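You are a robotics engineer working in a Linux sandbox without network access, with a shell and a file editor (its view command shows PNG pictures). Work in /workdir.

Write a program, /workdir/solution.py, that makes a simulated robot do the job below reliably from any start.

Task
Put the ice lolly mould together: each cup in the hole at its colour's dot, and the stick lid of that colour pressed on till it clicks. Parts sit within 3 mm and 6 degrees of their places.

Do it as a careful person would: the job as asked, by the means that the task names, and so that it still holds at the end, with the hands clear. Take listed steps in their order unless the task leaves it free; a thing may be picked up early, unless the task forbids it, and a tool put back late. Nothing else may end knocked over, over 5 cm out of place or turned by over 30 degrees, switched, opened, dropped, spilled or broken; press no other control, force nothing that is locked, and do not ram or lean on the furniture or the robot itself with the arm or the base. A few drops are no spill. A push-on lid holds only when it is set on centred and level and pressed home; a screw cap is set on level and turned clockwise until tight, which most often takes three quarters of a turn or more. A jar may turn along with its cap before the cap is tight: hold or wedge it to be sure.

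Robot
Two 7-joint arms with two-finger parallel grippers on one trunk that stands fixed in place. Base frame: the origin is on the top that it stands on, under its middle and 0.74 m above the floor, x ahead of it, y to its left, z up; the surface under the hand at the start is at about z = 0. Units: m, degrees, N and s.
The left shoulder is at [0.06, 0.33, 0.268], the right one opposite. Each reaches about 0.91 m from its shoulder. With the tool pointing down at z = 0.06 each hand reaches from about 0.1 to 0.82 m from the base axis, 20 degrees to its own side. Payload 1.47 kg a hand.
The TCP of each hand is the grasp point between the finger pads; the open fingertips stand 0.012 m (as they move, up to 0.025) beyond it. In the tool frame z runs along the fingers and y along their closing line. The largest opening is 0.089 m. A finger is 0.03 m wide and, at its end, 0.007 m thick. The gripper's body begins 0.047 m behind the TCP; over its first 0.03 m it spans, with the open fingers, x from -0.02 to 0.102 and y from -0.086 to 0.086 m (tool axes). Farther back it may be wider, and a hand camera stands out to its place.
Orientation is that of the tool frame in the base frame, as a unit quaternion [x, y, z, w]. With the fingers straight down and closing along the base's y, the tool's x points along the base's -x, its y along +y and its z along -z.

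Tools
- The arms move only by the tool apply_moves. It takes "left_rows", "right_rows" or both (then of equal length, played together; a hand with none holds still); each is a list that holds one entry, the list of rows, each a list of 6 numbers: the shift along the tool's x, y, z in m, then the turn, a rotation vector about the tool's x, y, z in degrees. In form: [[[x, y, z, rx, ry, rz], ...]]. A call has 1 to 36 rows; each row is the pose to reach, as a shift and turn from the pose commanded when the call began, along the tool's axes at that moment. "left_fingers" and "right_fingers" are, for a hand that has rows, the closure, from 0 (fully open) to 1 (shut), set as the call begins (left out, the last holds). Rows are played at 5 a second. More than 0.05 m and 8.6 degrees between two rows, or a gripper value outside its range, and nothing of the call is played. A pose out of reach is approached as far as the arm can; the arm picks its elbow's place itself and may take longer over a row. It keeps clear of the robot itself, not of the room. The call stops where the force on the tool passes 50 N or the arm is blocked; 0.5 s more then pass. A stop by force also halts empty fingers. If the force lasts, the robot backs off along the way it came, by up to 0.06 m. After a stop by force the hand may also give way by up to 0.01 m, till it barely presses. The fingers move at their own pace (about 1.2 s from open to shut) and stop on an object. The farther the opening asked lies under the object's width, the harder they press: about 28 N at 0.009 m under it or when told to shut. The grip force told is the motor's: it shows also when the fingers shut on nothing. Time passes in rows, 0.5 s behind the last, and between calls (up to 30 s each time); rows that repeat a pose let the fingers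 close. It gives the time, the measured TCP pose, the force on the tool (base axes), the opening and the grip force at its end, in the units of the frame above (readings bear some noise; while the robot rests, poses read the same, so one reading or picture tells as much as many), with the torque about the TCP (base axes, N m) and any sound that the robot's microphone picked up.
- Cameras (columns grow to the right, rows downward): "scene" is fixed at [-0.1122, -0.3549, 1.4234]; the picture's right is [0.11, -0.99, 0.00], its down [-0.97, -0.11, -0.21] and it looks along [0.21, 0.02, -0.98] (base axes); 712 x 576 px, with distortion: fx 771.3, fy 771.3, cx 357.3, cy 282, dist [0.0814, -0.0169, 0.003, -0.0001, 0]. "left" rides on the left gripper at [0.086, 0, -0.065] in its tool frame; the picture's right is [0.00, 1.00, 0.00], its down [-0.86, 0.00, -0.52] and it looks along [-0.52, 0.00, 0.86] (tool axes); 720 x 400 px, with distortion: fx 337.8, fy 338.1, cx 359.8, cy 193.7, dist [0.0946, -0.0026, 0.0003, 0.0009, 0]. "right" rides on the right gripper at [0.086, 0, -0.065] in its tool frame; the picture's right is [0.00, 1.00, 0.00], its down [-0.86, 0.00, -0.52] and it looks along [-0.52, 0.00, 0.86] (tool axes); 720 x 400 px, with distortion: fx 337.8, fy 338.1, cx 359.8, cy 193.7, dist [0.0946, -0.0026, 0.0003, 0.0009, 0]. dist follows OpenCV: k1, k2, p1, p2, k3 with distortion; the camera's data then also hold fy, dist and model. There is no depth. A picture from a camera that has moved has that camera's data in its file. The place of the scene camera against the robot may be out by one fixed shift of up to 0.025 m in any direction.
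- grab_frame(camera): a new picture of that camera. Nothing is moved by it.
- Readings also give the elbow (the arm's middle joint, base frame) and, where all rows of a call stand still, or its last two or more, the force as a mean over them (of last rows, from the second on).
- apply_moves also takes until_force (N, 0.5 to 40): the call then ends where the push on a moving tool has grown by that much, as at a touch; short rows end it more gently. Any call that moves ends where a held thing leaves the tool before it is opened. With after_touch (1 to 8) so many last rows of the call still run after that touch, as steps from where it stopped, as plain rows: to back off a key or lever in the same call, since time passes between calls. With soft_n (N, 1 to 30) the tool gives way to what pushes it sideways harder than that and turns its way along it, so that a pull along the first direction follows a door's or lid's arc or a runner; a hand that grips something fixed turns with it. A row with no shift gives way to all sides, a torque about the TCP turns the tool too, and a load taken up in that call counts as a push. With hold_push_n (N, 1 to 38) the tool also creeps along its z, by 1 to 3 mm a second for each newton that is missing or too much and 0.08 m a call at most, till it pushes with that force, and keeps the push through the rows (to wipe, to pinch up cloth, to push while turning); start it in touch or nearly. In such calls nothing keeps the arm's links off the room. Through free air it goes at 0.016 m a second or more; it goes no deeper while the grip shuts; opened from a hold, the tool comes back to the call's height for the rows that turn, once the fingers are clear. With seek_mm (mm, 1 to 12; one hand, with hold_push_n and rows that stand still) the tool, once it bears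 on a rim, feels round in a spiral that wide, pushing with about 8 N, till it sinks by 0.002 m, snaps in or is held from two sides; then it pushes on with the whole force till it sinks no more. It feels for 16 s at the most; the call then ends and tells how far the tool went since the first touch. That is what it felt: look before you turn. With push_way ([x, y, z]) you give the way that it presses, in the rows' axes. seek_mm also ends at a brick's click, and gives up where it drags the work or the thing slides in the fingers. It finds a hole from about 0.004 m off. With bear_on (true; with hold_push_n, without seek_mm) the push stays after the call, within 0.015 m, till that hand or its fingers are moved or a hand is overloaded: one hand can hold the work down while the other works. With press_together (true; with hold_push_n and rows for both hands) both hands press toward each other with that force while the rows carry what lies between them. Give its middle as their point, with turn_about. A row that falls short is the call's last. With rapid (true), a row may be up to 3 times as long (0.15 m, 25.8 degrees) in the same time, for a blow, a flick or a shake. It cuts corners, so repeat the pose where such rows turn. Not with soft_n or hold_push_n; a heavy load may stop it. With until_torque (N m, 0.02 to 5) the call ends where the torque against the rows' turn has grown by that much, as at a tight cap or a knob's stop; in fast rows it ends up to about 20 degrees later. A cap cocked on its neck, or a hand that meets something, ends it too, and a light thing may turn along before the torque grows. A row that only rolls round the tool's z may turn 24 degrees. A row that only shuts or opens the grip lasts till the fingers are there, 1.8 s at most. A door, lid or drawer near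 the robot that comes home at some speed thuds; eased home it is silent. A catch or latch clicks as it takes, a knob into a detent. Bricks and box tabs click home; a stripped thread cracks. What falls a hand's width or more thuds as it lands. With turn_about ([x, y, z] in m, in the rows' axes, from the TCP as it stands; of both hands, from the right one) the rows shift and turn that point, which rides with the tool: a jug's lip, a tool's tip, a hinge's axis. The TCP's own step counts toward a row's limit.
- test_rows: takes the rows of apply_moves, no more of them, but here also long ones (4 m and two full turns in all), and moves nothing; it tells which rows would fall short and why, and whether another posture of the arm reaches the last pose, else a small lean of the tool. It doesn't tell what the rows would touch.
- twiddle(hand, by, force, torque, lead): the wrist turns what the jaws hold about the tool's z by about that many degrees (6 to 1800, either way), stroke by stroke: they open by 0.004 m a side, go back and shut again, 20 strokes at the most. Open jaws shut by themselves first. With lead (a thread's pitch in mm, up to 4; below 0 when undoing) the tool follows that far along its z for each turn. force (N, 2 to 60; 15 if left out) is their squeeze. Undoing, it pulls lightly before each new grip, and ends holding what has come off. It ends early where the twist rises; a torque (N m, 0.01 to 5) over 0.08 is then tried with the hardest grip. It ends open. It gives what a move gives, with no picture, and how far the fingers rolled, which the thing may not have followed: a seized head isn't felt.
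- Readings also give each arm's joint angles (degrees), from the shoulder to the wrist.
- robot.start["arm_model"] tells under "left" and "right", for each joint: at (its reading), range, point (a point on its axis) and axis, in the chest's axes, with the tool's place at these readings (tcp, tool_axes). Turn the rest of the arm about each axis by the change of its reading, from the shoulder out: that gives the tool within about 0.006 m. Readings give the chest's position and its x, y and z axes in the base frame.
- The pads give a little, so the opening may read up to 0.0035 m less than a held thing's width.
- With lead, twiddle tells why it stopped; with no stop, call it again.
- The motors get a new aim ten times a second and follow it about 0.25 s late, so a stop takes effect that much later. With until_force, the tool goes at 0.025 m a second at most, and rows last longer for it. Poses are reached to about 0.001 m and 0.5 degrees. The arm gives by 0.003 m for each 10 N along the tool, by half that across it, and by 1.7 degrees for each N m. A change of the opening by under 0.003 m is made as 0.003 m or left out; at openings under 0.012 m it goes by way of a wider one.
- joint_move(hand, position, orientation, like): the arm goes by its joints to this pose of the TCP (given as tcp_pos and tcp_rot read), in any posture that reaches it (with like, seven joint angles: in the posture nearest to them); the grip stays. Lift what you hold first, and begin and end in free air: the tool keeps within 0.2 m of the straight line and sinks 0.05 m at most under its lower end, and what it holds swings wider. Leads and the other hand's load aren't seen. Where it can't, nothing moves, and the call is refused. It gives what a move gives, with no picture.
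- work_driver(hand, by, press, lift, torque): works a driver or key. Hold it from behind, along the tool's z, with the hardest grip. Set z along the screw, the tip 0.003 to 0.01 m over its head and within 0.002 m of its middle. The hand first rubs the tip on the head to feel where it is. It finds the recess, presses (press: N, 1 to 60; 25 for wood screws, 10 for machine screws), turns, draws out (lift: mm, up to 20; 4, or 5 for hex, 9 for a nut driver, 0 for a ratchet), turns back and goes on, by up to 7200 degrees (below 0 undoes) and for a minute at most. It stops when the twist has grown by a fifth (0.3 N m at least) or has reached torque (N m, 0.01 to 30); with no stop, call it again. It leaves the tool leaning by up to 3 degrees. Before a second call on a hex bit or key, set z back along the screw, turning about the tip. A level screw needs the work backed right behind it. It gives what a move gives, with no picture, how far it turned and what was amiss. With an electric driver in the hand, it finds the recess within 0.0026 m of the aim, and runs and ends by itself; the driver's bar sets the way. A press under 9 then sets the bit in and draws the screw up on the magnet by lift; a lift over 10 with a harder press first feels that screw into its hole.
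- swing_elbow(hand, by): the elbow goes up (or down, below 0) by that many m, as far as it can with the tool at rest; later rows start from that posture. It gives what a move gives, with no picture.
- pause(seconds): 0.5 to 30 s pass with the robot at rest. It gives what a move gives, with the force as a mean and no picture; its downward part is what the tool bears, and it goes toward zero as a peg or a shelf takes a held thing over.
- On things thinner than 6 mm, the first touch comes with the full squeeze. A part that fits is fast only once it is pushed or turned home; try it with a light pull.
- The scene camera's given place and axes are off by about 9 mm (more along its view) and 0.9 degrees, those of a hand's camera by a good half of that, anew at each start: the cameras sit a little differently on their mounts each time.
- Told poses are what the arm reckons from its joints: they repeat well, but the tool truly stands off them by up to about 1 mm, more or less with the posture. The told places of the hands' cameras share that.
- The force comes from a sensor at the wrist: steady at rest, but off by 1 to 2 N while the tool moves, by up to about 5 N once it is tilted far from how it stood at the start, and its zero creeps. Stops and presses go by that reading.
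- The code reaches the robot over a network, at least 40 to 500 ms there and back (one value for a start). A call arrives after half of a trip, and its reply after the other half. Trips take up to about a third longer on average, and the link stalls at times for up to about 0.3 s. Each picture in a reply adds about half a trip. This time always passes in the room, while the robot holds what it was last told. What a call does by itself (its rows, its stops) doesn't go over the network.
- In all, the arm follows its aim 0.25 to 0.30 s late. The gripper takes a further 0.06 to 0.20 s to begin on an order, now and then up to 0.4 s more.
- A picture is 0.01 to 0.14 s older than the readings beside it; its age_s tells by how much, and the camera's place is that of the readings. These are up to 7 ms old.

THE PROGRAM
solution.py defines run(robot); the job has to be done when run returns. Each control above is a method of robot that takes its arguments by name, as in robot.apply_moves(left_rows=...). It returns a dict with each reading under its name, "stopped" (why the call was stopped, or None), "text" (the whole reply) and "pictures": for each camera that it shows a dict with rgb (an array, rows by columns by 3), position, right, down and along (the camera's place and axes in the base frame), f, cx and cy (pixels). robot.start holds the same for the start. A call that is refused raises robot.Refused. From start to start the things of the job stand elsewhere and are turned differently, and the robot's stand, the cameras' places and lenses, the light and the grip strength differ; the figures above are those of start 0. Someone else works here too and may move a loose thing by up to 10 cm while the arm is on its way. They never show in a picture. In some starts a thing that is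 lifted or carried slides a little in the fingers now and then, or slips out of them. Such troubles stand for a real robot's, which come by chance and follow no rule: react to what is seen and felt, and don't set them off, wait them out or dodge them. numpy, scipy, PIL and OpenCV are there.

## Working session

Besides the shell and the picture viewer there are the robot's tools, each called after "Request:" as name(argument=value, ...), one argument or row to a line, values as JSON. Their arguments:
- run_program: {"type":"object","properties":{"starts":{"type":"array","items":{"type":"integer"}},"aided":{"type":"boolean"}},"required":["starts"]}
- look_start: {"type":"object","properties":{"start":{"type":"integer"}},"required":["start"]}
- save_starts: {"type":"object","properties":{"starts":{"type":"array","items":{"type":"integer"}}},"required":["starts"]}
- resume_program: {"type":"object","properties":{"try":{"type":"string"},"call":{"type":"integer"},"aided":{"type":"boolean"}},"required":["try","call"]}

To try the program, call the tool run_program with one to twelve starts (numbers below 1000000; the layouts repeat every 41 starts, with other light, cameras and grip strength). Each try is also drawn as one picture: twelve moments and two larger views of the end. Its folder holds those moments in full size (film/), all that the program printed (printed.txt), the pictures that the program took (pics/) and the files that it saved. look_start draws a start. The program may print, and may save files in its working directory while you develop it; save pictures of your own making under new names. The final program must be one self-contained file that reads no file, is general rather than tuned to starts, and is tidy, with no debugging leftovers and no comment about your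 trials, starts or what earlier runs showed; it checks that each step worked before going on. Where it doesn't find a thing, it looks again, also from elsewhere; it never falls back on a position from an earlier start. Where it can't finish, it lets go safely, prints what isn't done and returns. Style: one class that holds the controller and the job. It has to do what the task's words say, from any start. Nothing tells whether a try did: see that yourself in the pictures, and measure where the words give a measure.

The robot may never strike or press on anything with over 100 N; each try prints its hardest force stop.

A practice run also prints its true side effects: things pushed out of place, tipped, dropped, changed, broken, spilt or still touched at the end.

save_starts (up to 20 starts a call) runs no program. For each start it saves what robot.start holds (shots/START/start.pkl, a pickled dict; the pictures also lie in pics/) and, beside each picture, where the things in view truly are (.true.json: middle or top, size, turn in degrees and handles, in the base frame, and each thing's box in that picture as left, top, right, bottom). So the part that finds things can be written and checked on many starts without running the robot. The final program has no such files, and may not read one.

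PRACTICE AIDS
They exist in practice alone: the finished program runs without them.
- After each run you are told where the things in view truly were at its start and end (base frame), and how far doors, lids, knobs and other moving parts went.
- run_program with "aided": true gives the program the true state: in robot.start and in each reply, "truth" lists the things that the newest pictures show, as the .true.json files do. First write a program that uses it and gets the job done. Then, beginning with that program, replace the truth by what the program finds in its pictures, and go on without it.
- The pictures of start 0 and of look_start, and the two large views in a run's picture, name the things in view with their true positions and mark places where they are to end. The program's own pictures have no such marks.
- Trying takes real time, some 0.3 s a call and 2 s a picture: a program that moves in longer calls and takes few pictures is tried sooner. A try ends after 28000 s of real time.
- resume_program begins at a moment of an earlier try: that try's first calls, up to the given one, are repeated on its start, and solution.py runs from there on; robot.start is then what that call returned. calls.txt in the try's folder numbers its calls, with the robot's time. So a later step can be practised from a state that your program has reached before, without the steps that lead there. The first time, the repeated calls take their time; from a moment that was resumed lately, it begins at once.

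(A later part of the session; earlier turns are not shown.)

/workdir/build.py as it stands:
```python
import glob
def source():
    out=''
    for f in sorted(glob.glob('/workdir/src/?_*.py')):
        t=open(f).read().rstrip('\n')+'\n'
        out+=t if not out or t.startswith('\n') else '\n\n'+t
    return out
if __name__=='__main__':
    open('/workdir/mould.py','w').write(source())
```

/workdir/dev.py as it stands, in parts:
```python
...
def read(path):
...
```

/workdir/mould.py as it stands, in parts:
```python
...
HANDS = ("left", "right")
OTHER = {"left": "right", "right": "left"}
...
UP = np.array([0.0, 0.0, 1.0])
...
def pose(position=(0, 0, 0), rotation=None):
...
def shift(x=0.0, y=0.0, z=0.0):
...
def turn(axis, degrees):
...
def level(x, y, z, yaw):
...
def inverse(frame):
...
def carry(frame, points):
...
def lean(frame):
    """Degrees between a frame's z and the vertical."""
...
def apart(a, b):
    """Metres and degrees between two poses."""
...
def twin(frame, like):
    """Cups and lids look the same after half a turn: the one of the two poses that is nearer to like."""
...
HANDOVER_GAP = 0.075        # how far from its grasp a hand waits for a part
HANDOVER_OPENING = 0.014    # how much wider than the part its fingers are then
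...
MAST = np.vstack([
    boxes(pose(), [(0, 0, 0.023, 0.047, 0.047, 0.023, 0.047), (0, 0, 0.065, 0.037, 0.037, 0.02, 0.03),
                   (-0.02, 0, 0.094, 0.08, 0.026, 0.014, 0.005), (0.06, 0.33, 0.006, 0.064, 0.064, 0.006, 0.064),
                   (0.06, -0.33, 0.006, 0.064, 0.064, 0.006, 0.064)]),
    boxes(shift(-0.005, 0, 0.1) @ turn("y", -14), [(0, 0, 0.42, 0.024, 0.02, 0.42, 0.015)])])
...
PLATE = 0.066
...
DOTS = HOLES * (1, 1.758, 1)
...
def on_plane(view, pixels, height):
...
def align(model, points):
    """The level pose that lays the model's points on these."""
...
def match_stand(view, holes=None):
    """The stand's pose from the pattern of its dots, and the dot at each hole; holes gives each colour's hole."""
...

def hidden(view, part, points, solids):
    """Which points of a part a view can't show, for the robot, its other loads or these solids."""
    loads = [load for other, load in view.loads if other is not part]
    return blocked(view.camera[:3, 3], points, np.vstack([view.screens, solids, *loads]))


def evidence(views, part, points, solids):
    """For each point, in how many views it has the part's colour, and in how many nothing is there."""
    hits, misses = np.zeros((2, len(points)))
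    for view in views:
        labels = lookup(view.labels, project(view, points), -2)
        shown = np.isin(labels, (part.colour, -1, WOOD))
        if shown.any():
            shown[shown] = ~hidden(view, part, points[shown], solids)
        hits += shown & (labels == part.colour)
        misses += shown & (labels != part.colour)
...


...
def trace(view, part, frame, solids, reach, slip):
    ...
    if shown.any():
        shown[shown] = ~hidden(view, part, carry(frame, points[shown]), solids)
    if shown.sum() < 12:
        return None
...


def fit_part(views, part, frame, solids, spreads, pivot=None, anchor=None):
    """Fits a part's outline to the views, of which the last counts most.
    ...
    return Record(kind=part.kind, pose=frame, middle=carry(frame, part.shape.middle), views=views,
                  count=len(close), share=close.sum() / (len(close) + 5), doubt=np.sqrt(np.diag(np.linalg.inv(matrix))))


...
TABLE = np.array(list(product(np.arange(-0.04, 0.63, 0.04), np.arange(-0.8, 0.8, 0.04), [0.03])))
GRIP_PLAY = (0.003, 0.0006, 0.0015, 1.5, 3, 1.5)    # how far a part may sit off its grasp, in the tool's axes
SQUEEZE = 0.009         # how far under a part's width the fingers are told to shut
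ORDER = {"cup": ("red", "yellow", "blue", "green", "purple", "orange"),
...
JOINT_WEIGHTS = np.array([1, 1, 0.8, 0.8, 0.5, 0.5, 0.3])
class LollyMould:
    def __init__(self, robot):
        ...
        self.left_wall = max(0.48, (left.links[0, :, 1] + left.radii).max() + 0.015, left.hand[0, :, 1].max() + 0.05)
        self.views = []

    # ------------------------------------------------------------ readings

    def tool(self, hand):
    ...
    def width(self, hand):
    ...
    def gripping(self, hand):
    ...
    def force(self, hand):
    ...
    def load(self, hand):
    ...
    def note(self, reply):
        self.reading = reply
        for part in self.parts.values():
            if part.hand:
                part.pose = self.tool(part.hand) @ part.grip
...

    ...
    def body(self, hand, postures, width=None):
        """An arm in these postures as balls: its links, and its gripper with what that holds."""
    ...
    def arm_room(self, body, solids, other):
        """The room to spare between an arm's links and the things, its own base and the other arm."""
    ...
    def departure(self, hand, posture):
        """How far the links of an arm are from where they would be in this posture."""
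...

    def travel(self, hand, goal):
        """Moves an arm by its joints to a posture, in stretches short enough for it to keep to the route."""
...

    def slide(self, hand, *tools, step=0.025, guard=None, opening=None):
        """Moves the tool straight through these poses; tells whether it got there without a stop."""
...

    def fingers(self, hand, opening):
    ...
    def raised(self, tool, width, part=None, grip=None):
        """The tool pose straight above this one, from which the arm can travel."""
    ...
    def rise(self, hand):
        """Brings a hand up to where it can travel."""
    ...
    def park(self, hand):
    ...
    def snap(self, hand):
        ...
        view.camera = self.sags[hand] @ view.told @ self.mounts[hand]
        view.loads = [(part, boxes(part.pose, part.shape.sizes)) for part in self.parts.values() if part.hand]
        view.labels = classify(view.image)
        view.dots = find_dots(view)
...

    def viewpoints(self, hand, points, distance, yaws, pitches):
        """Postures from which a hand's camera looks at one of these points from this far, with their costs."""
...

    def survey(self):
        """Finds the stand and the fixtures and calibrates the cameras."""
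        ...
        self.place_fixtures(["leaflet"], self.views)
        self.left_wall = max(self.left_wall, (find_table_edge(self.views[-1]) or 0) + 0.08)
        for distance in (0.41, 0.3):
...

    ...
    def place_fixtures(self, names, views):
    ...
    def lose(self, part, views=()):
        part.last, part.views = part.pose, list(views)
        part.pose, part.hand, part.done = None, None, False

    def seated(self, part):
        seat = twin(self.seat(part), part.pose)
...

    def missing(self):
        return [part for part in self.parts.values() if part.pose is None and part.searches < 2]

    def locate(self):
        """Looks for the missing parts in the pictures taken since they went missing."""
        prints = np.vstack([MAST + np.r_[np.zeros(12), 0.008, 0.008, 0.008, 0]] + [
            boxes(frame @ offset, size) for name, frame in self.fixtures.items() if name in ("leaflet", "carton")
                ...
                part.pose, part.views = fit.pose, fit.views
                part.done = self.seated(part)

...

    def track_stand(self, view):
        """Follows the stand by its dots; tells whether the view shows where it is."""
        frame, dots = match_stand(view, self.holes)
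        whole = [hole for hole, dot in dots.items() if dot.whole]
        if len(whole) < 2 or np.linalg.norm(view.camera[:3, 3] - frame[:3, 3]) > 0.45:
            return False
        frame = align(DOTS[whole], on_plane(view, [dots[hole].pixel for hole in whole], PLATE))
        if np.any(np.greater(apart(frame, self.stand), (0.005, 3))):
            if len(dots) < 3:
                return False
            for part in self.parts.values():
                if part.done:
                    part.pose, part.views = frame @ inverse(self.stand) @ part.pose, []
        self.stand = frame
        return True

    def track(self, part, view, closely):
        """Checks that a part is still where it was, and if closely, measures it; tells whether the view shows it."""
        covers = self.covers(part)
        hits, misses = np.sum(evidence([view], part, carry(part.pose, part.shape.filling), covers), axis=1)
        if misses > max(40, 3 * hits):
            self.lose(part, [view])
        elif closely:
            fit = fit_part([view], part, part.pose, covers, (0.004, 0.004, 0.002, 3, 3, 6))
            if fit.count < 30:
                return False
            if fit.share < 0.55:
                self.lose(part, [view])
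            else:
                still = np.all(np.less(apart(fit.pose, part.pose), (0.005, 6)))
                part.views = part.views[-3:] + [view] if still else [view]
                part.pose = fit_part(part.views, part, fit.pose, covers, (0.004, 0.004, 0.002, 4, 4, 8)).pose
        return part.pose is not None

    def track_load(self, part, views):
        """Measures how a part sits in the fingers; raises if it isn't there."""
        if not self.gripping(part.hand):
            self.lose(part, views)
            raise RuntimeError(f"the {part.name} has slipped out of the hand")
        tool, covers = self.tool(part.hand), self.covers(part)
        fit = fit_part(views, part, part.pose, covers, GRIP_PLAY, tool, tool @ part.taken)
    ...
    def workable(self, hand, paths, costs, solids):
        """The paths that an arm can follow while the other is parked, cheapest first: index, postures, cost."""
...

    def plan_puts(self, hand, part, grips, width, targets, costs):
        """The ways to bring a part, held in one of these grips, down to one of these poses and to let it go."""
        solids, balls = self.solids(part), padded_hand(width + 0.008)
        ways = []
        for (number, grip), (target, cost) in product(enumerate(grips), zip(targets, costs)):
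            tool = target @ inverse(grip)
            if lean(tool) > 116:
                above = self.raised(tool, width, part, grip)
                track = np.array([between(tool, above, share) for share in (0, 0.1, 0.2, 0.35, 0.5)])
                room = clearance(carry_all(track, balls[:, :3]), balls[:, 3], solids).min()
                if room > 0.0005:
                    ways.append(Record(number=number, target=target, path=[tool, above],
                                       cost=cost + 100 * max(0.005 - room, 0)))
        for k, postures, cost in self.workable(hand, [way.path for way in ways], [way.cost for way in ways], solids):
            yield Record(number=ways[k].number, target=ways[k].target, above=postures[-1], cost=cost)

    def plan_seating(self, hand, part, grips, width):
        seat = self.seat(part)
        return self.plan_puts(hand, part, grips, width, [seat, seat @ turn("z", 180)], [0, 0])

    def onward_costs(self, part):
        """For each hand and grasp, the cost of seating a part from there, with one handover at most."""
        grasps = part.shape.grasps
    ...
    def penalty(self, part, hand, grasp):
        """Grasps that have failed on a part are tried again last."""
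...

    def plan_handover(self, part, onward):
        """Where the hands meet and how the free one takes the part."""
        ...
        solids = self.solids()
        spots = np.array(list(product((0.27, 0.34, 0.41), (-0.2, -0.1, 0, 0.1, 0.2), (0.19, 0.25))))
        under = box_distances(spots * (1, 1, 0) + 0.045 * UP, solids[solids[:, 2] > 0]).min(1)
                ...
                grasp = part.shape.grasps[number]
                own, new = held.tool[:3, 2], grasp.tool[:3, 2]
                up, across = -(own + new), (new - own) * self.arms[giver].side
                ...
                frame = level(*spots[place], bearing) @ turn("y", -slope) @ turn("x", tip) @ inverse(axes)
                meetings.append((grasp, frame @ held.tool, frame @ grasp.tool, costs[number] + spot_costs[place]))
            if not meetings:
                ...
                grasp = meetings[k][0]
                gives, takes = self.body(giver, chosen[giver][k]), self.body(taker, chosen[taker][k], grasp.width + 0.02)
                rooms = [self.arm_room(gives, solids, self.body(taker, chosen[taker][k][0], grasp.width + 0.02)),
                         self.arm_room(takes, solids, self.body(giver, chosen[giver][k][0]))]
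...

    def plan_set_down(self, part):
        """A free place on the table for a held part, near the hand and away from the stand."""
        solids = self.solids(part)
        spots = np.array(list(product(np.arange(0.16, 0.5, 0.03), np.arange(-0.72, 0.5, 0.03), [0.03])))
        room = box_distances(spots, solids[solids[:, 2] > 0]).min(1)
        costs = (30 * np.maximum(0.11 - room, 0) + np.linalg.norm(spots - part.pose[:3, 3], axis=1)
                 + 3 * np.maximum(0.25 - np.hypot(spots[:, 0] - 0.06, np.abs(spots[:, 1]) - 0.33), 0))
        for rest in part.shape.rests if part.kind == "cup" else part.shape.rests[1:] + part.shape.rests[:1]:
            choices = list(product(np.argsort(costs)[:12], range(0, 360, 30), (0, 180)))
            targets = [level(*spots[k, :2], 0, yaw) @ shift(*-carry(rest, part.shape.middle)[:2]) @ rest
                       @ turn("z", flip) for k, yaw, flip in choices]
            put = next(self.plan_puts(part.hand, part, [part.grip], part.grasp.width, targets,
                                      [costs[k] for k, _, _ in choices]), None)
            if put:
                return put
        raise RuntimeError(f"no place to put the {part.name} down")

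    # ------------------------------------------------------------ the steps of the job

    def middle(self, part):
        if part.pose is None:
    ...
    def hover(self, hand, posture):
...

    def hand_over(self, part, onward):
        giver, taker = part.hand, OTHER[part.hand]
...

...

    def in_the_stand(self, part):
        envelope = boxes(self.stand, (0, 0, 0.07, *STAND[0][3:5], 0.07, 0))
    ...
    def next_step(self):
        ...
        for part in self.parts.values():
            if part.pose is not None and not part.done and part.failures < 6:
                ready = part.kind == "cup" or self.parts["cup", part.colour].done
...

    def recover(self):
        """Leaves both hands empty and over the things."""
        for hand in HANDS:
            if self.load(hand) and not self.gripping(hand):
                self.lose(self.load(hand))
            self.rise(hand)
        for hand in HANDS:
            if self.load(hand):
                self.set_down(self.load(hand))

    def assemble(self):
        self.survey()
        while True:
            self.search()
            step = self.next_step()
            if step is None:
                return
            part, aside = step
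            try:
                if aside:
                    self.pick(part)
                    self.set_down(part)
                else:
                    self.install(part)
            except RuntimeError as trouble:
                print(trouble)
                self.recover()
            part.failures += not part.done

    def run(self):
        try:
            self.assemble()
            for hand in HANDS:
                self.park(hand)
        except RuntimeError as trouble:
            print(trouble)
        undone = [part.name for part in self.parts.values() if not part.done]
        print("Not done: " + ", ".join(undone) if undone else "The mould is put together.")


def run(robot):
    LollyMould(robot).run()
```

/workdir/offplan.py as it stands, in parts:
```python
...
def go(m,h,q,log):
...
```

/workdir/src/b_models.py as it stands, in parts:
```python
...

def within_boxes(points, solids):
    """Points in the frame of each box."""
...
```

```bash
cd /workdir && cat > ed.py <<'E'
import glob
def _find(a):
    hits=[p for p in sorted(glob.glob('/workdir/src/?_*.py')) for _ in range(open(p).read().count(a))]
    if len(hits)!=1: print('EDIT FAILED',len(hits),repr(a[:70]));return None
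    return hits[0]
def rep(a,b):
    p=_find(a)
    if p: s=open(p).read();open(p,'w').write(s.replace(a,b))
def between(start,end,new):
    "replace from start up to (not including) end"
    p=_find(start)
    if p:
        s=open(p).read();i=s.index(start);j=s.find(end,i+len(start)) if end else len(s)
        if j<0: print('EDIT FAILED end',end);return
        open(p,'w').write(s[:i]+new+s[j:])
E
cat > /tmp/e1.py <<'E'
from ed import *
rep('''def within_boxes(''','''def swollen(solids, margin):
    return solids + np.r_[np.zeros(12), np.full(4, margin)]


def within_boxes(''')
between('def hidden(view','def evidence','''def hidden(view, part, points, solids):
    """Which points of a part a view can't show, for the robot, its other loads or these solids."""
    loads = [view.parts[key] for key in view.loads if key != (part.kind, part.colour)]
    return blocked(view.camera[:3, 3], points, np.vstack([view.screens, solids, *loads]))


def merged(view, part, points):
    """Which points of a part a view shows against the other part of its colour."""
    eye, mate = view.camera[:3, 3], view.parts.get(("cup" if part.kind == "lid" else "lid", part.colour))
    if mate is None:
        return np.zeros(len(points), bool)
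    return blocked(eye, eye + 8 * (points - eye), swollen(mate, 0.0025))


''')
rep('''        shown[shown] = ~hidden(view, part, carry(frame, points[shown]), solids)
    if shown.sum() < 12:''','''        placed = carry(frame, points[shown])
        shown[shown] = ~(hidden(view, part, placed, solids) | merged(view, part, placed))
    if shown.sum() < 12:''')
rep(''', doubt=np.sqrt(np.diag(np.linalg.inv(matrix))))''',')')
rep('''GRIP_PLAY = (0.003, 0.0006, 0.0015, 1.5, 3, 1.5)    # how far a part may sit off its grasp, in the tool's axes
''','''GRIP_PLAY = (0.001, 0.0005, 0.001, 1, 1.5, 1)       # how far a part sits off its grasp, in the tool's axes
SLIDE_PLAY = (0.004, 0.0005, 0.004, 1, 5, 1)        # and how far it moves when it slides in the fingers
''')
rep('''        self.views = []

''','''        self.views = []
        self.clicks = 0

''')
rep('''        self.reading = reply
''','''        self.reading = reply
        self.clicks += any(sound in str(reply.get("heard")) for sound in ("snap", "click"))
''')
between('    def travel(self','    def slide(','''    def stride(self, hand, posture):
        """One move by the joints; tells whether the arm took it on and kept to the posture."""
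        tool = tool_at(self.arms[hand], posture)
        try:
            arrived = self.note(self.robot.joint_move(
                hand=hand, position=tool[:3, 3].tolist(), like=posture.tolist(),
                orientation=Rotation.from_matrix(tool[:3, :3]).as_quat().tolist()))
        except self.robot.Refused:
            return False
        if not arrived:
            raise RuntimeError(f"the {hand} arm was stopped: {self.reading['stopped']}")
        return self.departure(hand, posture) < 0.03

    def travel(self, hand, goal):
        """Moves an arm by its joints to a posture, in stretches short enough for it to keep to the route."""
        for longest in (40, 25, 12, 12, 8, 8):
            route = self.route(hand, goal)
            stops = []
            for a, b in zip(route, route[1:]):
                length = longest if wrist_lead(self.arms[hand], np.linspace(a, b, 5)).min() > 0.08 else min(longest, 12)
                stops += list(np.linspace(a, b, int(np.abs((b - a) * JOINT_WEIGHTS).max() / length) + 2)[1:])
            for stop in stops:
                if not self.stride(hand, stop):
                    break
            if np.all(np.less(apart(self.tool(hand), tool_at(self.arms[hand], goal)), (0.008, 5))):
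                return
        raise RuntimeError(f"the {hand} arm did not get there")

''')
rep('''        view.loads = [(part, boxes(part.pose, part.shape.sizes)) for part in self.parts.values() if part.hand]
''','''        view.parts = {key: boxes(part.pose, part.shape.sizes) for key, part in self.parts.items()
                      if part.pose is not None}
        view.loads = [key for key, part in self.parts.items() if part.hand]
''')
rep('''[MAST + np.r_[np.zeros(12), 0.008, 0.008, 0.008, 0]]''','''[swollen(MAST, 0.008)]''')
between('    def seated(self','    def missing(','''    def check_seat(self, part):
        """Marks a part as done if it sits in its place."""
        seat = twin(self.seat(part), part.pose)
        gap = np.linalg.norm(carry(part.pose, part.shape.middle) - carry(seat, part.shape.middle))
        part.done = (part.kind == "cup" or part.clicked) and gap < 0.005 and apart(part.pose, seat)[1] < 9
        if part.done:
            part.pose = seat

''')
rep('''                part.done = self.seated(part)''','''                self.check_seat(part)''')
between('    def track_stand(self',None,'''    def track_stand(self, view):
        """Follows the stand by its dots."""
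        frame, dots = match_stand(view, self.holes)
        whole = [hole for hole, dot in dots.items() if dot.whole]
        if len(whole) < 2 or np.linalg.norm(view.camera[:3, 3] - frame[:3, 3]) > 0.45:
            return
        frame = align(DOTS[whole], on_plane(view, [dots[hole].pixel for hole in whole], PLATE))
        if np.any(np.greater(apart(frame, self.stand), (0.005, 3))):
            if len(dots) < 3:
                return
            for part in self.parts.values():
                if part.done:
                    part.pose, part.views = frame @ inverse(self.stand) @ part.pose, []
        self.stand = frame

    def track(self, part, view, closely):
        """Checks that a part is still where it was and, if closely, measures it."""
        covers = self.covers(part)
        hits, misses = np.sum(evidence([view], part, carry(part.pose, part.shape.filling), covers), axis=1)
        if misses > max(40, 3 * hits):
            self.lose(part, [view])
        elif closely:
            fit = fit_part([view], part, part.pose, covers, (0.004, 0.004, 0.002, 3, 3, 6))
            if fit.count >= 30 and fit.share < 0.55:
                self.lose(part, [view])
            elif fit.count >= 30:
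                still = np.all(np.less(apart(fit.pose, part.pose), (0.005, 6)))
                part.views = part.views[-3:] + [view] if still else [view]
                part.pose = fit_part(part.views, part, fit.pose, covers, (0.004, 0.004, 0.002, 4, 4, 8)).pose
                self.check_seat(part)

    def track_load(self, part, views):
        """Measures how a part sits in the fingers; raises if it isn't there."""
        if not self.gripping(part.hand):
            self.lose(part, views)
            raise RuntimeError(f"the {part.name} has slipped out of the hand")
        tool, covers = self.tool(part.hand), self.covers(part)
        taken = tool @ part.taken
        fit = fit_part(views, part, part.pose, covers, GRIP_PLAY, tool, taken)
        slid = np.linalg.norm(fit.middle - carry(taken, part.shape.middle)) > 0.0015 or apart(fit.pose, taken)[1] > 2.5
        if slid or fit.share < 0.7 or len(views) > 1:
            guesses = [fit.pose] + [tool @ shift(x, 0, z) @ part.taken for x, z in product((-0.005, 0.005), repeat=2)]
            fits = [fit_part(views, part, guess, covers, SLIDE_PLAY, tool, taken) for guess in guesses]
            fit = max(fits, key=lambda fit: min(fit.count, 40) * fit.share - 0.3 * apart(fit.pose, taken)[1])
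            if fit.count < 25 or fit.share < 0.6:
                return
            part.taken = inverse(tool) @ fit.pose
        part.pose, part.grip = fit.pose, inverse(tool) @ fit.pose

    def look(self, hand, point=None):
        """Takes a picture and brings all that it shows up to date, closely what is near the point."""
        view = self.snap(hand)
        self.track_stand(view)
        if self.load(hand):
            self.track_load(self.load(hand), [view])
        for part in self.parts.values():
            if part.pose is not None and not part.hand:
                near = point is not None and np.linalg.norm((carry(part.pose, part.shape.middle) - point)[:2]) < 0.1
                self.track(part, view, near and not part.done)
        self.locate()
        return view
''')
between('    def plan_puts(self','    def plan_seating','''    def plan_puts(self, hand, part, grips, width, targets, costs):
        """The ways to bring a part, held in one of these grips, down to one of these poses and to let it go.

        The hand first hovers a little to one side, where its camera shows the part and its place apart.
        """
        solids, balls = self.solids(part), padded_hand(width + 0.008)
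        ways = []
        for (number, grip), (target, cost) in product(enumerate(grips), zip(targets, costs)):
            tool = target @ inverse(grip)
            if lean(tool) > 116:
                above = self.raised(tool, width, part, grip)
                inward = np.sign(target[:2, 1] @ (self.arms[hand].points[0] - target[:3, 3])[:2])
                aside = shift(*0.035 * inward * target[:2, 1]) @ above
                track = np.array([between(tool, above, share) for share in (0, 0.1, 0.2, 0.35, 0.5)] + [above, aside])
                room = clearance(carry_all(track, balls[:, :3]), balls[:, 3], solids).min()
                if room > 0.0005:
                    ways.append(Record(number=number, target=target, path=[tool, above, aside],
                                       cost=cost + 100 * max(0.005 - room, 0)))
        for k, postures, cost in self.workable(hand, [way.path for way in ways], [way.cost for way in ways], solids):
            yield Record(number=ways[k].number, target=ways[k].target, above=postures[-1], cost=cost)

''')
between('    def plan_handover(self','        spots = np.array(list(product((0.27','''    def taking_costs(self, part, onward):
        """For each grasp, the cost of taking a held part by it with the other hand and of seating it from there."""
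        taker, held = OTHER[part.hand], Record(tool=inverse(part.grip), width=part.grasp.width, handovers=None)
        return (handover_costs(part.shape, held) + onward[taker]
                + [self.penalty(part, taker, grasp) for grasp in part.shape.grasps])

    def plan_handover(self, part, onward):
        """Where the hands meet and how the free one takes the part."""
        giver, taker, held = part.hand, OTHER[part.hand], inverse(part.grip)
        costs, solids = self.taking_costs(part, onward), self.solids()
''')
rep('own, new = held.tool[:3, 2]','own, new = held[:3, 2]')
rep('frame @ held.tool, frame','frame @ held, frame')
rep('''                gives, takes = self.body(giver, chosen[giver][k]), self.body(taker, chosen[taker][k], grasp.width + 0.02)
                rooms = [self.arm_room(gives, solids, self.body(taker, chosen[taker][k][0], grasp.width + 0.02)),''','''                opening = grasp.width + HANDOVER_OPENING
                gives, takes = self.body(giver, chosen[giver][k]), self.body(taker, chosen[taker][k], opening)
                rooms = [self.arm_room(gives, solids, self.body(taker, chosen[taker][k][0], opening)),''')
between('    def plan_set_down(self',None,'''    def plan_set_down(self, part):
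        """A free place on the table for a held part, well within the hand's reach: at rest, or else as it is held."""
        solids, shoulder = self.solids(part), self.arms[part.hand].points[0]
        spots = np.array(list(product(np.arange(0.1, 0.5, 0.03), np.arange(-0.66, 0.5, 0.03), [0.03])))
        room = box_distances(spots, solids[solids[:, 2] > 0]).min(1)
        extent = np.linalg.norm((spots - shoulder)[:, :2], axis=1)
        costs = (30 * np.maximum(0.11 - room, 0) + 10 * np.maximum(np.abs(extent - 0.38) - 0.1, 0)
                 + np.linalg.norm(spots - part.pose[:3, 3], axis=1))
        hanging = turn("y", 180) @ shift(z=-carry(part.grip, part.shape.corners)[:, 2].max()) @ part.grip
        rests = part.shape.rests[:3] if part.kind == "cup" else part.shape.rests[1:]
        for rest, places in product(rests + [hanging], np.split(np.argsort(costs)[:30], [8])):
            choices = list(product(places, range(0, 360, 45), (0, 180)))
            targets = [level(*spots[k, :2], 0, yaw) @ shift(*-carry(rest, part.shape.middle)[:2]) @ rest
                       @ turn("z", flip) for k, yaw, flip in choices]
            put = next(self.plan_puts(part.hand, part, [part.grip], part.grasp.width, targets,
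                                      [costs[k] for k, _, _ in choices]), None)
            if put:
                return put
        raise RuntimeError(f"no place to put the {part.name} down")
''')
between('    def hand_over(self','    def in_the_stand','''    def close_in(self, part, onward, grasp):
        """Measures a held part from where the free hand waits, and takes it by this grasp or one like it."""
        taker, views = OTHER[part.hand], [self.snap(part.hand)]
        for back in (0.04, None):
            views.append(self.snap(taker))
            self.track_load(part, views)
            turns = np.array([apart(part.pose @ other.tool, self.tool(taker))[1] if other.width == grasp.width
                              else np.inf for other in part.shape.grasps])
            costs = np.where(turns < 20, self.taking_costs(part, onward) + 0.02 * turns, np.inf)
            if not np.isfinite(costs.min()):
                raise RuntimeError(f"the {part.name} has slid in the fingers")
            grasp = part.shape.grasps[costs.argmin()]
            if back:
                self.slide(taker, part.pose @ grasp.tool @ shift(z=-back), step=0.01, guard=6)
        self.take(taker, part, grasp)

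    def hand_over(self, part, onward):
        giver, taker, opening = part.hand, OTHER[part.hand], self.width(part.hand) + HANDOVER_OPENING
        self.park(taker)
        plan = self.plan_handover(part, onward)
        self.travel(giver, plan.meet)
        self.fingers(taker, plan.grasp.width + HANDOVER_OPENING)
        self.travel(taker, plan.wait)
        try:
            self.close_in(part, onward, plan.grasp)
        except RuntimeError:
            self.slide(taker, tool_at(self.arms[taker], plan.wait), step=0.012, guard=6)
            self.park(taker)
            raise
        self.fingers(giver, opening)
        self.slide(giver, self.tool(giver) @ shift(z=-HANDOVER_GAP), step=0.012)
        self.park(giver)
        self.look(taker)

    def let_go(self, part, frame):
        """Opens the fingers on a part that now rests at this pose, leaves it and looks at it."""
        hand = part.hand
        part.hand, part.pose, part.views = None, frame, []
        self.fingers(hand, self.width(hand) + 0.012)
        self.slide(hand, self.tool(hand) @ shift(z=-0.04), step=0.012)
        self.rise(hand)
        self.look(hand, self.middle(part))

    def lower(self, part, frame, height, step, guard):
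        """Brings a held part over a pose and down to this height or to a touch; gives its height then."""
        tool = twin(frame, part.pose) @ inverse(part.grip)
        self.slide(part.hand, shift(z=(part.pose - frame)[2, 3]) @ tool, shift(z=height) @ tool, step=step, guard=guard)
        return (part.pose - frame)[2, 3]

    def set_down(self, part):
        put = self.plan_set_down(part)
        self.hover(part.hand, put.above)
        self.look(part.hand)
        self.lower(part, put.target, 0.02, 0.01, 4)
        self.lower(part, put.target, -0.01, 0.004, 3)
        self.let_go(part, part.pose)

    def press(self, part, seat, rest):
        """Lets a lid settle level on its cup, takes it anew and presses, giving way sideways, till it clicks."""
        hand, clicks = part.hand, self.clicks
        self.fingers(hand, part.grasp.width + 0.008)
        self.slide(hand, shift(*(seat - part.pose)[:2, 3], 0.001) @ self.tool(hand))
        self.fingers(hand, part.grasp.width - SQUEEZE)
        part.taken = part.grip = inverse(self.tool(hand)) @ shift(z=0.001) @ seat
        for _ in range(14):
            push = self.force(hand) - rest
            if self.clicks > clicks or push[2] > 40:
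                break
            self.slide(hand, shift(*0.00015 * push[:2], -0.0025) @ self.tool(hand))
        self.slide(hand, shift(*0.00015 * push[:2], 0.00045 * push[2]) @ self.tool(hand))

    def insert(self, part):
        """Lowers a held part from over its seat into it; tells whether it was left there."""
        hand, lid, clear, clicks = part.hand, part.kind == "lid", 0.065, self.clicks
        self.lower(part, self.seat(part), clear, 0.015, 6)
        aim = self.tool(hand)
        self.look_at_seat(part)
        seat = twin(self.seat(part), part.pose)
        if np.any(np.greater(apart(shift(z=clear) @ seat @ inverse(part.grip), aim), (0.008, 8))):
            return False
        rest = self.force(hand)
        height = self.lower(part, seat, 0.015, 0.005, 4)
        if height < 0.018:
            height = self.lower(part, seat, -0.008, 0.0025, 3)
        if lid and 0.004 < height < 0.014:
            self.note(self.robot.apply_moves(**{f"{hand}_rows": [[[0.0] * 6] * 2]}, hold_push_n=9, seek_mm=5,
                                             push_way=(-self.tool(hand)[2, :3]).tolist()))
            height = (part.pose - seat)[2, 3]
        if lid and height < 0.008 and self.clicks == clicks:
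            self.press(part, seat, rest)
        part.done = part.clicked = lid and self.clicks > clicks
        if part.clicked or not lid and height < 0.012:
            self.let_go(part, seat)
            if part.pose is not None:
                self.check_seat(part)
            return True
        self.slide(hand, shift(z=clear - height) @ self.tool(hand), step=0.012)
        return False

    def look_at_seat(self, part):
        """Measures a held part and its seat."""
        view, cup = self.look(part.hand), self.parts["cup", part.colour]
        if part is not cup:
            if not cup.done:
                raise RuntimeError(f"the {cup.name} is no longer in its hole")
            fit = fit_part([view], cup, cup.pose, self.covers(cup), (0.0015, 0.0015, 0.0003, 0.3, 0.3, 2.5),
                           anchor=twin(self.seat(cup), cup.pose))
            if fit.count > 30 and fit.share > 0.6:
                cup.pose = fit.pose

    def install(self, part):
        """Takes a part to its seat."""
        onward = self.onward_costs(part)
        self.pick(part, onward)
        looked, setbacks = False, 0
        for _ in range(12):
            put = part.grasp.final and next(self.plan_seating(part.hand, part, [part.grip], part.grasp.width), None)
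            if not put:
                looked = False
                try:
                    self.hand_over(part, onward)
                except RuntimeError as trouble:
                    setbacks += 1
                    if not part.hand or not self.gripping(part.hand) or setbacks > 2:
                        raise
                    print(trouble)
            elif not self.hover(part.hand, put.above) or not looked:
                self.look_at_seat(part)
                looked = True
            elif self.insert(part):
                return
            else:
                self.rise(part.hand)
                looked, setbacks = False, setbacks + 1
                if setbacks > 2:
                    break
        raise RuntimeError(f"the {part.name} did not go in")

''')
between('    def recover(self','def run(robot)','''    def recover(self):
        """Leaves both hands empty and over the things."""
        for hand in HANDS:
            self.rise(hand)
        for part in [self.load(hand) for hand in HANDS if self.load(hand)]:
            for _ in range(2):
                try:
                    if part.hand and self.gripping(part.hand):
                        self.set_down(part)
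                except RuntimeError as trouble:
                    print(trouble)
            if part.hand and self.gripping(part.hand):
                self.lower(part, shift(z=-part.pose[2, 3]) @ part.pose, -0.02, 0.012, 3)
                self.let_go(part, part.pose)
            elif part.hand:
                self.lose(part)

    def attempt(self, step, *arguments):
        try:
            step(*arguments)
        except RuntimeError as trouble:
            print(trouble)
            self.recover()

    def move_aside(self, part):
        self.pick(part)
        self.set_down(part)

    def inspect(self):
        """Looks the stand over."""
        hand = "left" if self.stand[1, 3] > 0 else "right"
        self.park(OTHER[hand])
        self.rise(hand)
        spots = self.viewpoints(hand, [carry(self.stand, PLATE * UP)], 0.28, range(-180, 180, 30), (28, 10))
        if spots:
            self.travel(hand, min(spots, key=lambda spot: spot.cost).posture)
            self.look(hand)

    def start_afresh(self):
        """Forgets where the loose things are, and looks over the table again."""
        for hand in HANDS:
            self.park(hand)
        for part in self.parts.values():
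            if not part.done:
                self.lose(part)
                part.searches, part.failures = 0, 0
        self.place_fixtures(("block", "drainer"), self.overlook())

    def assemble(self):
        self.survey()
        for number in range(3):
            if number:
                self.attempt(self.start_afresh)
            while True:
                self.attempt(self.search)
                step = self.next_step()
                if step is None:
                    break
                part, aside = step
                self.attempt(self.move_aside if aside else self.install, part)
                part.failures += not part.done
            self.attempt(self.inspect)
            if all(part.done for part in self.parts.values()):
                return

    def run(self):
        self.attempt(self.assemble)
        for hand in HANDS:
            self.attempt(self.park, hand)
        undone = [part.name for part in self.parts.values() if not part.done]
        print("Not done: " + ", ".join(undone) if undone else "The mould is put together.")


''')
rep('part.failures < 6','part.failures < 4')
between('    def survey(self','        self.left_wall = max(self.left_wall, (find','''    def overlook(self):
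        """Pictures of the whole table from high up, from right to left."""
        views = []
        for hand, y in (("right", -0.45), ("right", -0.1), ("left", 0.05), ("left", 0.33)):
            self.park(OTHER[hand])
            spots = self.viewpoints(hand, [(0.42, y, 0)], 0.66, (165, 180, 195), (38,))
            if spots:
                self.travel(hand, min(spots, key=lambda spot: spot.cost).posture)
                views.append(self.snap(hand))
        return views

    def survey(self):
        """Finds the stand and the fixtures and calibrates the cameras."""
        for hand in HANDS:
            self.slide(hand, shift(z=max(0.36 - self.tool(hand)[2, 3], 0)) @ self.tool(hand), step=0.04)
        self.place_fixtures(["leaflet"], self.overlook())
''')
rep('''        part.last, part.views = part.pose, list(views)
''','''        part.last, part.views = part.last if part.pose is None else part.pose, list(views)
''')
E
PYTHONPATH=. python /tmp/e1.py; python build.py && timeout 500 python offplan.py 0 1; git init -q . 2>/dev/null; git add src *.py >/dev/null 2>&1; git -c user.name=a -c user.email=a@b commit -qm wip 2>&1 | head -2
```

```text
0 10s green lid r:skirt@33 c4.8 >l:stick >r:handle | 
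1 8s green lid r:stick@33 c5.8 >l:skirt >r:handle | 
bash: line 644: git: command not found
```

```bash
cd /workdir && mkdir -p /tmp/snap && cp mould.py truth.py stats.py util.py offplan.py /tmp/snap/ && cp -r src /tmp/src_0820 && (nohup nice python offplan.py $(seq 2 40) > /tmp/offplan.txt 2>&1 &) ; sleep 2
```

```text
(no output)
```

Request:
run_program(
  starts=[0,1,3,8],
  aided=true,
)

```text
start 0: the program ran to its end; ended at 962 s after 570 calls; force stops 0; side effects: none; picture: runs/017_start0/film.png
truly, at the start (base frame, m): lolly stand middle [0.326, -0.311, 0.033], turned -56.0 degrees; red lolly cup middle [0.205, -0.097, 0.048], turned -89.0 degrees; yellow lolly cup middle [0.172, 0.085, 0.043], turned 8.0 degrees; blue lolly cup middle [0.274, -0.01, 0.048], turned -89.0 degrees; green lolly cup middle [0.373, -0.052, 0.043], turned 28.0 degrees; purple lolly cup middle [0.318, 0.103, 0.043], turned 136.0 degrees; orange lolly cup middle [0.135, -0.098, 0.048], turned -89.0 degrees; red stick lid middle [0.456, -0.554, 0.02], turned 117.0 degrees; yellow stick lid middle [0.284, -0.71, 0.02], turned 66.0 degrees; blue stick lid middle [0.079, -0.591, 0.02], turned 132.0 degrees; green stick lid middle [0.022, -0.482, 0.02], turned -141.0 degrees; purple stick lid middle [0.354, -0.635, 0.054], turned -10.0 degrees; orange stick lid middle [0.29, -0.507, 0.054], turned -90.0 degrees; leaflet middle [0.579, -0.313, 0.133], turned -96.0 degrees; biscuit box middle [0.65, 0.23, 0.055], turned -82.0 degrees; cup drainer middle [0.205, -0.054, 0.012], turned -89.0 degrees
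truly, at the end (base frame, m): lolly stand middle [0.326, -0.311, 0.033], turned -56.0 degrees; red lolly cup middle [0.314, -0.236, 0.054], turned -56.0 degrees; yellow lolly cup middle [0.351, -0.293, 0.054], turned -56.0 degrees; blue lolly cup middle [0.389, -0.349, 0.054], turned -56.0 degrees; green lolly cup middle [0.261, -0.273, 0.054], turned 124.0 degrees; purple lolly cup middle [0.299, -0.328, 0.054], turned 124.0 degrees; orange lolly cup middle [0.337, -0.384, 0.054], turned -56.0 degrees; red stick lid middle [0.314, -0.236, 0.087], turned 124.0 degrees; yellow stick lid middle [0.351, -0.293, 0.087], turned 125.0 degrees; blue stick lid middle [0.389, -0.349, 0.087], turned -55.0 degrees; green stick lid middle [0.261, -0.273, 0.087], turned -55.0 degrees; purple stick lid middle [0.299, -0.328, 0.087], turned 124.0 degrees; orange stick lid middle [0.337, -0.384, 0.087], turned 124.0 degrees
the left arm was stopped: stopped (left hand): the held thing left the tool; the commanded pose is now the measured one
The mould is put together.
real 1362 (robot 1250) sim 962 calls 570

start 1: the program ran to its end; ended at 857 s after 527 calls; force stops 0; side effects: none; picture: runs/017_start1/film.png
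truly, at the start (base frame, m): lolly stand middle [0.265, -0.26, 0.033], turned 36.0 degrees; red lolly cup middle [0.31, -0.038, 0.043], turned -45.0 degrees; blue lolly cup middle [0.501, 0.102, 0.043], turned -31.0 degrees; green lolly cup middle [0.454, -0.146, 0.043], turned -166.0 degrees; purple lolly cup middle [0.309, 0.105, 0.048], turned -87.0 degrees; orange lolly cup middle [0.17, -0.088, 0.043], turned -107.0 degrees; red stick lid middle [0.447, -0.478, 0.054], turned 126.0 degrees; yellow stick lid middle [0.349, -0.574, 0.053], turned -150.0 degrees; blue stick lid middle [0.109, -0.55, 0.02], turned 68.0 degrees; green stick lid middle [0.203, -0.451, 0.02], turned -2.0 degrees; purple stick lid middle [0.54, -0.619, 0.02], turned -29.0 degrees; orange stick lid middle [0.34, -0.442, 0.054], turned -89.0 degrees; stick block middle [0.341, -0.485, 0.028], turned -89.0 degrees; cup drainer middle [0.312, 0.062, 0.012], turned -87.0 degrees; leaflet middle [0.627, -0.262, 0.133], turned -96.0 degrees
truly, at the end (base frame, m): lolly stand middle [0.265, -0.26, 0.033], turned 36.0 degrees; red lolly cup middle [0.191, -0.275, 0.054], turned -144.0 degrees; yellow lolly cup middle [0.247, -0.236, 0.054], turned 36.0 degrees; blue lolly cup middle [0.302, -0.194, 0.054], turned 36.0 degrees; green lolly cup middle [0.228, -0.325, 0.054], turned -144.0 degrees; purple lolly cup middle [0.283, -0.286, 0.054], turned -144.0 degrees; orange lolly cup middle [0.337, -0.245, 0.054], turned -143.0 degrees; red stick lid middle [0.191, -0.275, 0.087], turned -144.0 degrees; yellow stick lid middle [0.247, -0.236, 0.087], turned -143.0 degrees; blue stick lid middle [0.302, -0.194, 0.087], turned 36.0 degrees; green stick lid middle [0.228, -0.325, 0.087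], turned -145.0 degrees; purple stick lid middle [0.283, -0.286, 0.087], turned -142.0 degrees; orange stick lid middle [0.337, -0.245, 0.087], turned 36.0 degrees
The mould is put together.
real 1207 (robot 1104) sim 857 calls 527

start 3: the program ran to its end; ended at 1203 s after 599 calls; force stops 0; side effects: none; picture: runs/017_start3/film.png
truly, at the start (base frame, m): lolly stand middle [0.362, 0.064, 0.033], turned -3.0 degrees; red lolly cup middle [0.405, 0.238, 0.043], turned 110.0 degrees; yellow lolly cup middle [0.335, 0.391, 0.048], turned -94.0 degrees; blue lolly cup middle [0.475, 0.381, 0.048], turned -94.0 degrees; green lolly cup middle [0.475, 0.193, 0.043], turned 63.0 degrees; purple lolly cup middle [0.405, 0.386, 0.048], turned -94.0 degrees; orange lolly cup middle [0.193, 0.188, 0.043], turned -110.0 degrees; red stick lid middle [0.435, -0.052, 0.02], turned -142.0 degrees; yellow stick lid middle [0.248, -0.251, 0.054], turned -94.0 degrees; blue stick lid middle [0.142, -0.23, 0.054], turned -139.0 degrees; green stick lid middle [0.1, 0.003, 0.02], turned -14.0 degrees; purple stick lid middle [0.318, -0.256, 0.054], turned -94.0 degrees; orange stick lid middle [0.237, -0.061, 0.02], turned 83.0 degrees; cup drainer middle [0.402, 0.343, 0.012], turned -94.0 degrees; stick block middle [0.251, -0.208, 0.028], turned -94.0 degrees; leaflet middle [0.644, 0.054, 0.133], turned -94.0 degrees
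truly, at the end (base frame, m): lolly stand middle [0.362, 0.064, 0.033], turned -3.0 degrees; red lolly cup middle [0.295, 0.097, 0.054], turned -4.0 degrees; yellow lolly cup middle [0.363, 0.096, 0.054], turned -3.0 degrees; blue lolly cup middle [0.431, 0.09, 0.054], turned -3.0 degrees; green lolly cup middle [0.292, 0.037, 0.054], turned 177.0 degrees; purple lolly cup middle [0.36, 0.034, 0.054], turned 176.0 degrees; orange lolly cup middle [0.428, 0.029, 0.054], turned 178.0 degrees; red stick lid middle [0.295, 0.097, 0.087], turned 176.0 degrees; yellow stick lid middle [0.363, 0.096, 0.087], turned 175.0 degrees; blue stick lid middle [0.431, 0.09, 0.087], turned 177.0 degrees; green stick lid middle [0.292, 0.037, 0.087], turned -3.0 degrees; purple stick lid middle [0.36, 0.034, 0.087], turned -4.0 degrees; orange stick lid middle [0.428, 0.029, 0.087], turned 178.0 degrees
the right arm was stopped: stopped (right hand): the held thing left the tool; the commanded pose is now the measured one
The mould is put together.
real 1611 (robot 1510) sim 1203 calls 599

start 8: the program ran to its end; ended at 804 s after 501 calls; force stops 0; side effects: none; picture: runs/017_start8/film.png
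truly, at the start (base frame, m): lolly stand middle [0.308, -0.221, 0.033], turned 137.0 degrees; red lolly cup middle [0.333, -0.043, 0.048], turned -90.0 degrees; yellow lolly cup middle [0.117, 0.05, 0.043], turned -68.0 degrees; blue lolly cup middle [0.514, 0.042, 0.043], turned 37.0 degrees; green lolly cup middle [0.403, -0.043, 0.048], turned -90.0 degrees; purple lolly cup middle [0.384, 0.2, 0.043], turned 5.0 degrees; orange lolly cup middle [0.113, -0.041, 0.043], turned -120.0 degrees; red stick lid middle [0.46, -0.399, 0.02], turned 167.0 degrees; yellow stick lid middle [0.345, -0.587, 0.054], turned 65.0 degrees; blue stick lid middle [0.137, -0.452, 0.02], turned -44.0 degrees; green stick lid middle [0.251, -0.41, 0.053], turned -55.0 degrees; purple stick lid middle [0.444, -0.488, 0.054], turned -70.0 degrees; orange stick lid middle [0.34, -0.457, 0.054], turned -90.0 degrees; stick block middle [0.34, -0.5, 0.028], turned -90.0 degrees; cup drainer middle [0.333, 0.0, 0.012], turned -90.0 degrees; leaflet middle [0.617, -0.289, 0.133], turned -90.0 degrees
truly, at the end (base frame, m): lolly stand middle [0.308, -0.221, 0.033], turned 137.0 degrees; red lolly cup middle [0.336, -0.29, 0.054], turned 136.0 degrees; yellow lolly cup middle [0.286, -0.244, 0.054], turned -44.0 degrees; blue lolly cup middle [0.238, -0.195, 0.054], turned -43.0 degrees; green lolly cup middle [0.379, -0.245, 0.054], turned -44.0 degrees; purple lolly cup middle [0.329, -0.199, 0.054], turned -44.0 degrees; orange lolly cup middle [0.28, -0.152, 0.054], turned -44.0 degrees; red stick lid middle [0.336, -0.29, 0.087], turned 137.0 degrees; yellow stick lid middle [0.286, -0.244, 0.087], turned 136.0 degrees; blue stick lid middle [0.238, -0.195, 0.087], turned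 -43.0 degrees; green stick lid middle [0.379, -0.245, 0.087], turned -45.0 degrees; purple stick lid middle [0.329, -0.199, 0.087], turned 135.0 degrees; orange stick lid middle [0.28, -0.152, 0.087], turned 137.0 degrees
The mould is put together.
real 1141 (robot 1044) sim 804 calls 501
```

```bash
cd /workdir; cat /tmp/offplan.txt | cut -c1-260 | grep -v '^[0-9]* [0-9]*s  | $'; for s in 0 1 3 8; do echo "== $s"; grep -c SLID runs/017_start$s/trace.txt; grep "POOR\|!!\|lose\|recover" runs/017_start$s/trace.txt | cut -c1-140; grep "lower.*lid -0.008" runs/017_start$s/trace.txt | awk '{printf "%s ", $(NF-1)}'; echo; done
```

```text
2 8s FAIL green lid no hand gets at the green lid [ 0.18 -0.32  0.02] | 
3 9s green lid r:edges@18 c3.9 >l:handle | 
8 8s blue lid r:stick@48 c4.4 >l:handle | 
13 8s blue lid r:handle@30 c2.1 | 
14 11s blue lid r:handle@45 c4.5 >l:skirt >r:handle | 
17 17s FAIL orange lid no hand gets at the orange lid [ 0.31 -0.23  0.03] | 
18 30s blue lid r:handle@60 c4.4 >l:skirt >r:handle | 
20 16s FAIL orange lid no hand gets at the orange lid [ 0.25 -0.17  0.02] | 
25 10s  | r3
26 9s yellow cup l:neck@30 c2.5 | 
27 8s FAIL green lid no hand gets at the green lid [ 0.23 -0.19  0.03] | 
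28 9s yellow cup l:neck@30 c2.7; orange cup l:neck@30 c2.5 | 
31 8s FAIL blue lid no hand gets at the blue lid [ 0.13 -0.23  0.02] | 
37 9s blue lid r:skirt@33 c3.7 >l:handle | 
== 0
26
 265  466     track_load blue lid POOR n34 0.59 off [1.3 0. ] ry0 e[ 0.5 -0.2  1.8] t0/1 y0
 317  547  !! install yellow lid the left arm was stopped: stopped (left hand): the held thing left the tool; the commanded pose is now the 
 317  547  recover
 319  550   lose yellow lid
 411  719    track_load red lid POOR n56 0.48 off [-0.2 -0.4] ry0 e[ 0.3 -0.6 -0.1] t77/77 y-1
 417  728     track_load red lid POOR n56 0.52 off [-1.5  1. ] ry0 e[-0.7  0.6 -2. ] t0/1 y0
 484  828     track_load purple lid POOR n40 0.51 off [ 3.4 -1.4] ry-5 e[ 0.4 -1.   1.1] t0/3 y-0
 551  936     track_load green lid POOR n39 0.57 off [-2.9  0.1] ry-0 e[ 0.4 -1.1 -1.2] t0/1 y-0
0.0032 0.0041 -0.0008 0.0026 0.0036 0.0005 
== 1
18
0.0020 0.0060 0.0010 0.0028 0.0020 0.0008 
== 3
26
 241  490  !! install orange cup the right arm was stopped: stopped (right hand): the held thing left the tool; the commanded pose is now th
 241  490  recover
 241  490   lose orange cup
 375  743   track_load red lid POOR n0 0.00 off [ 0.  -0.1] ry0 e[-0.3 -0.6 -0.1] t108/108 y0
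 581 1157     track_load green lid POOR n33 0.53 off [-3.   0.1] ry-0 e[-0.8 -0.2  0.7] t0/1 y-1
0.0011 0.0012 0.0009 0.0041 0.0007 0.0060 
== 8
19
0.0021 0.0020 0.0011 0.0009 0.0011 0.0030 
```

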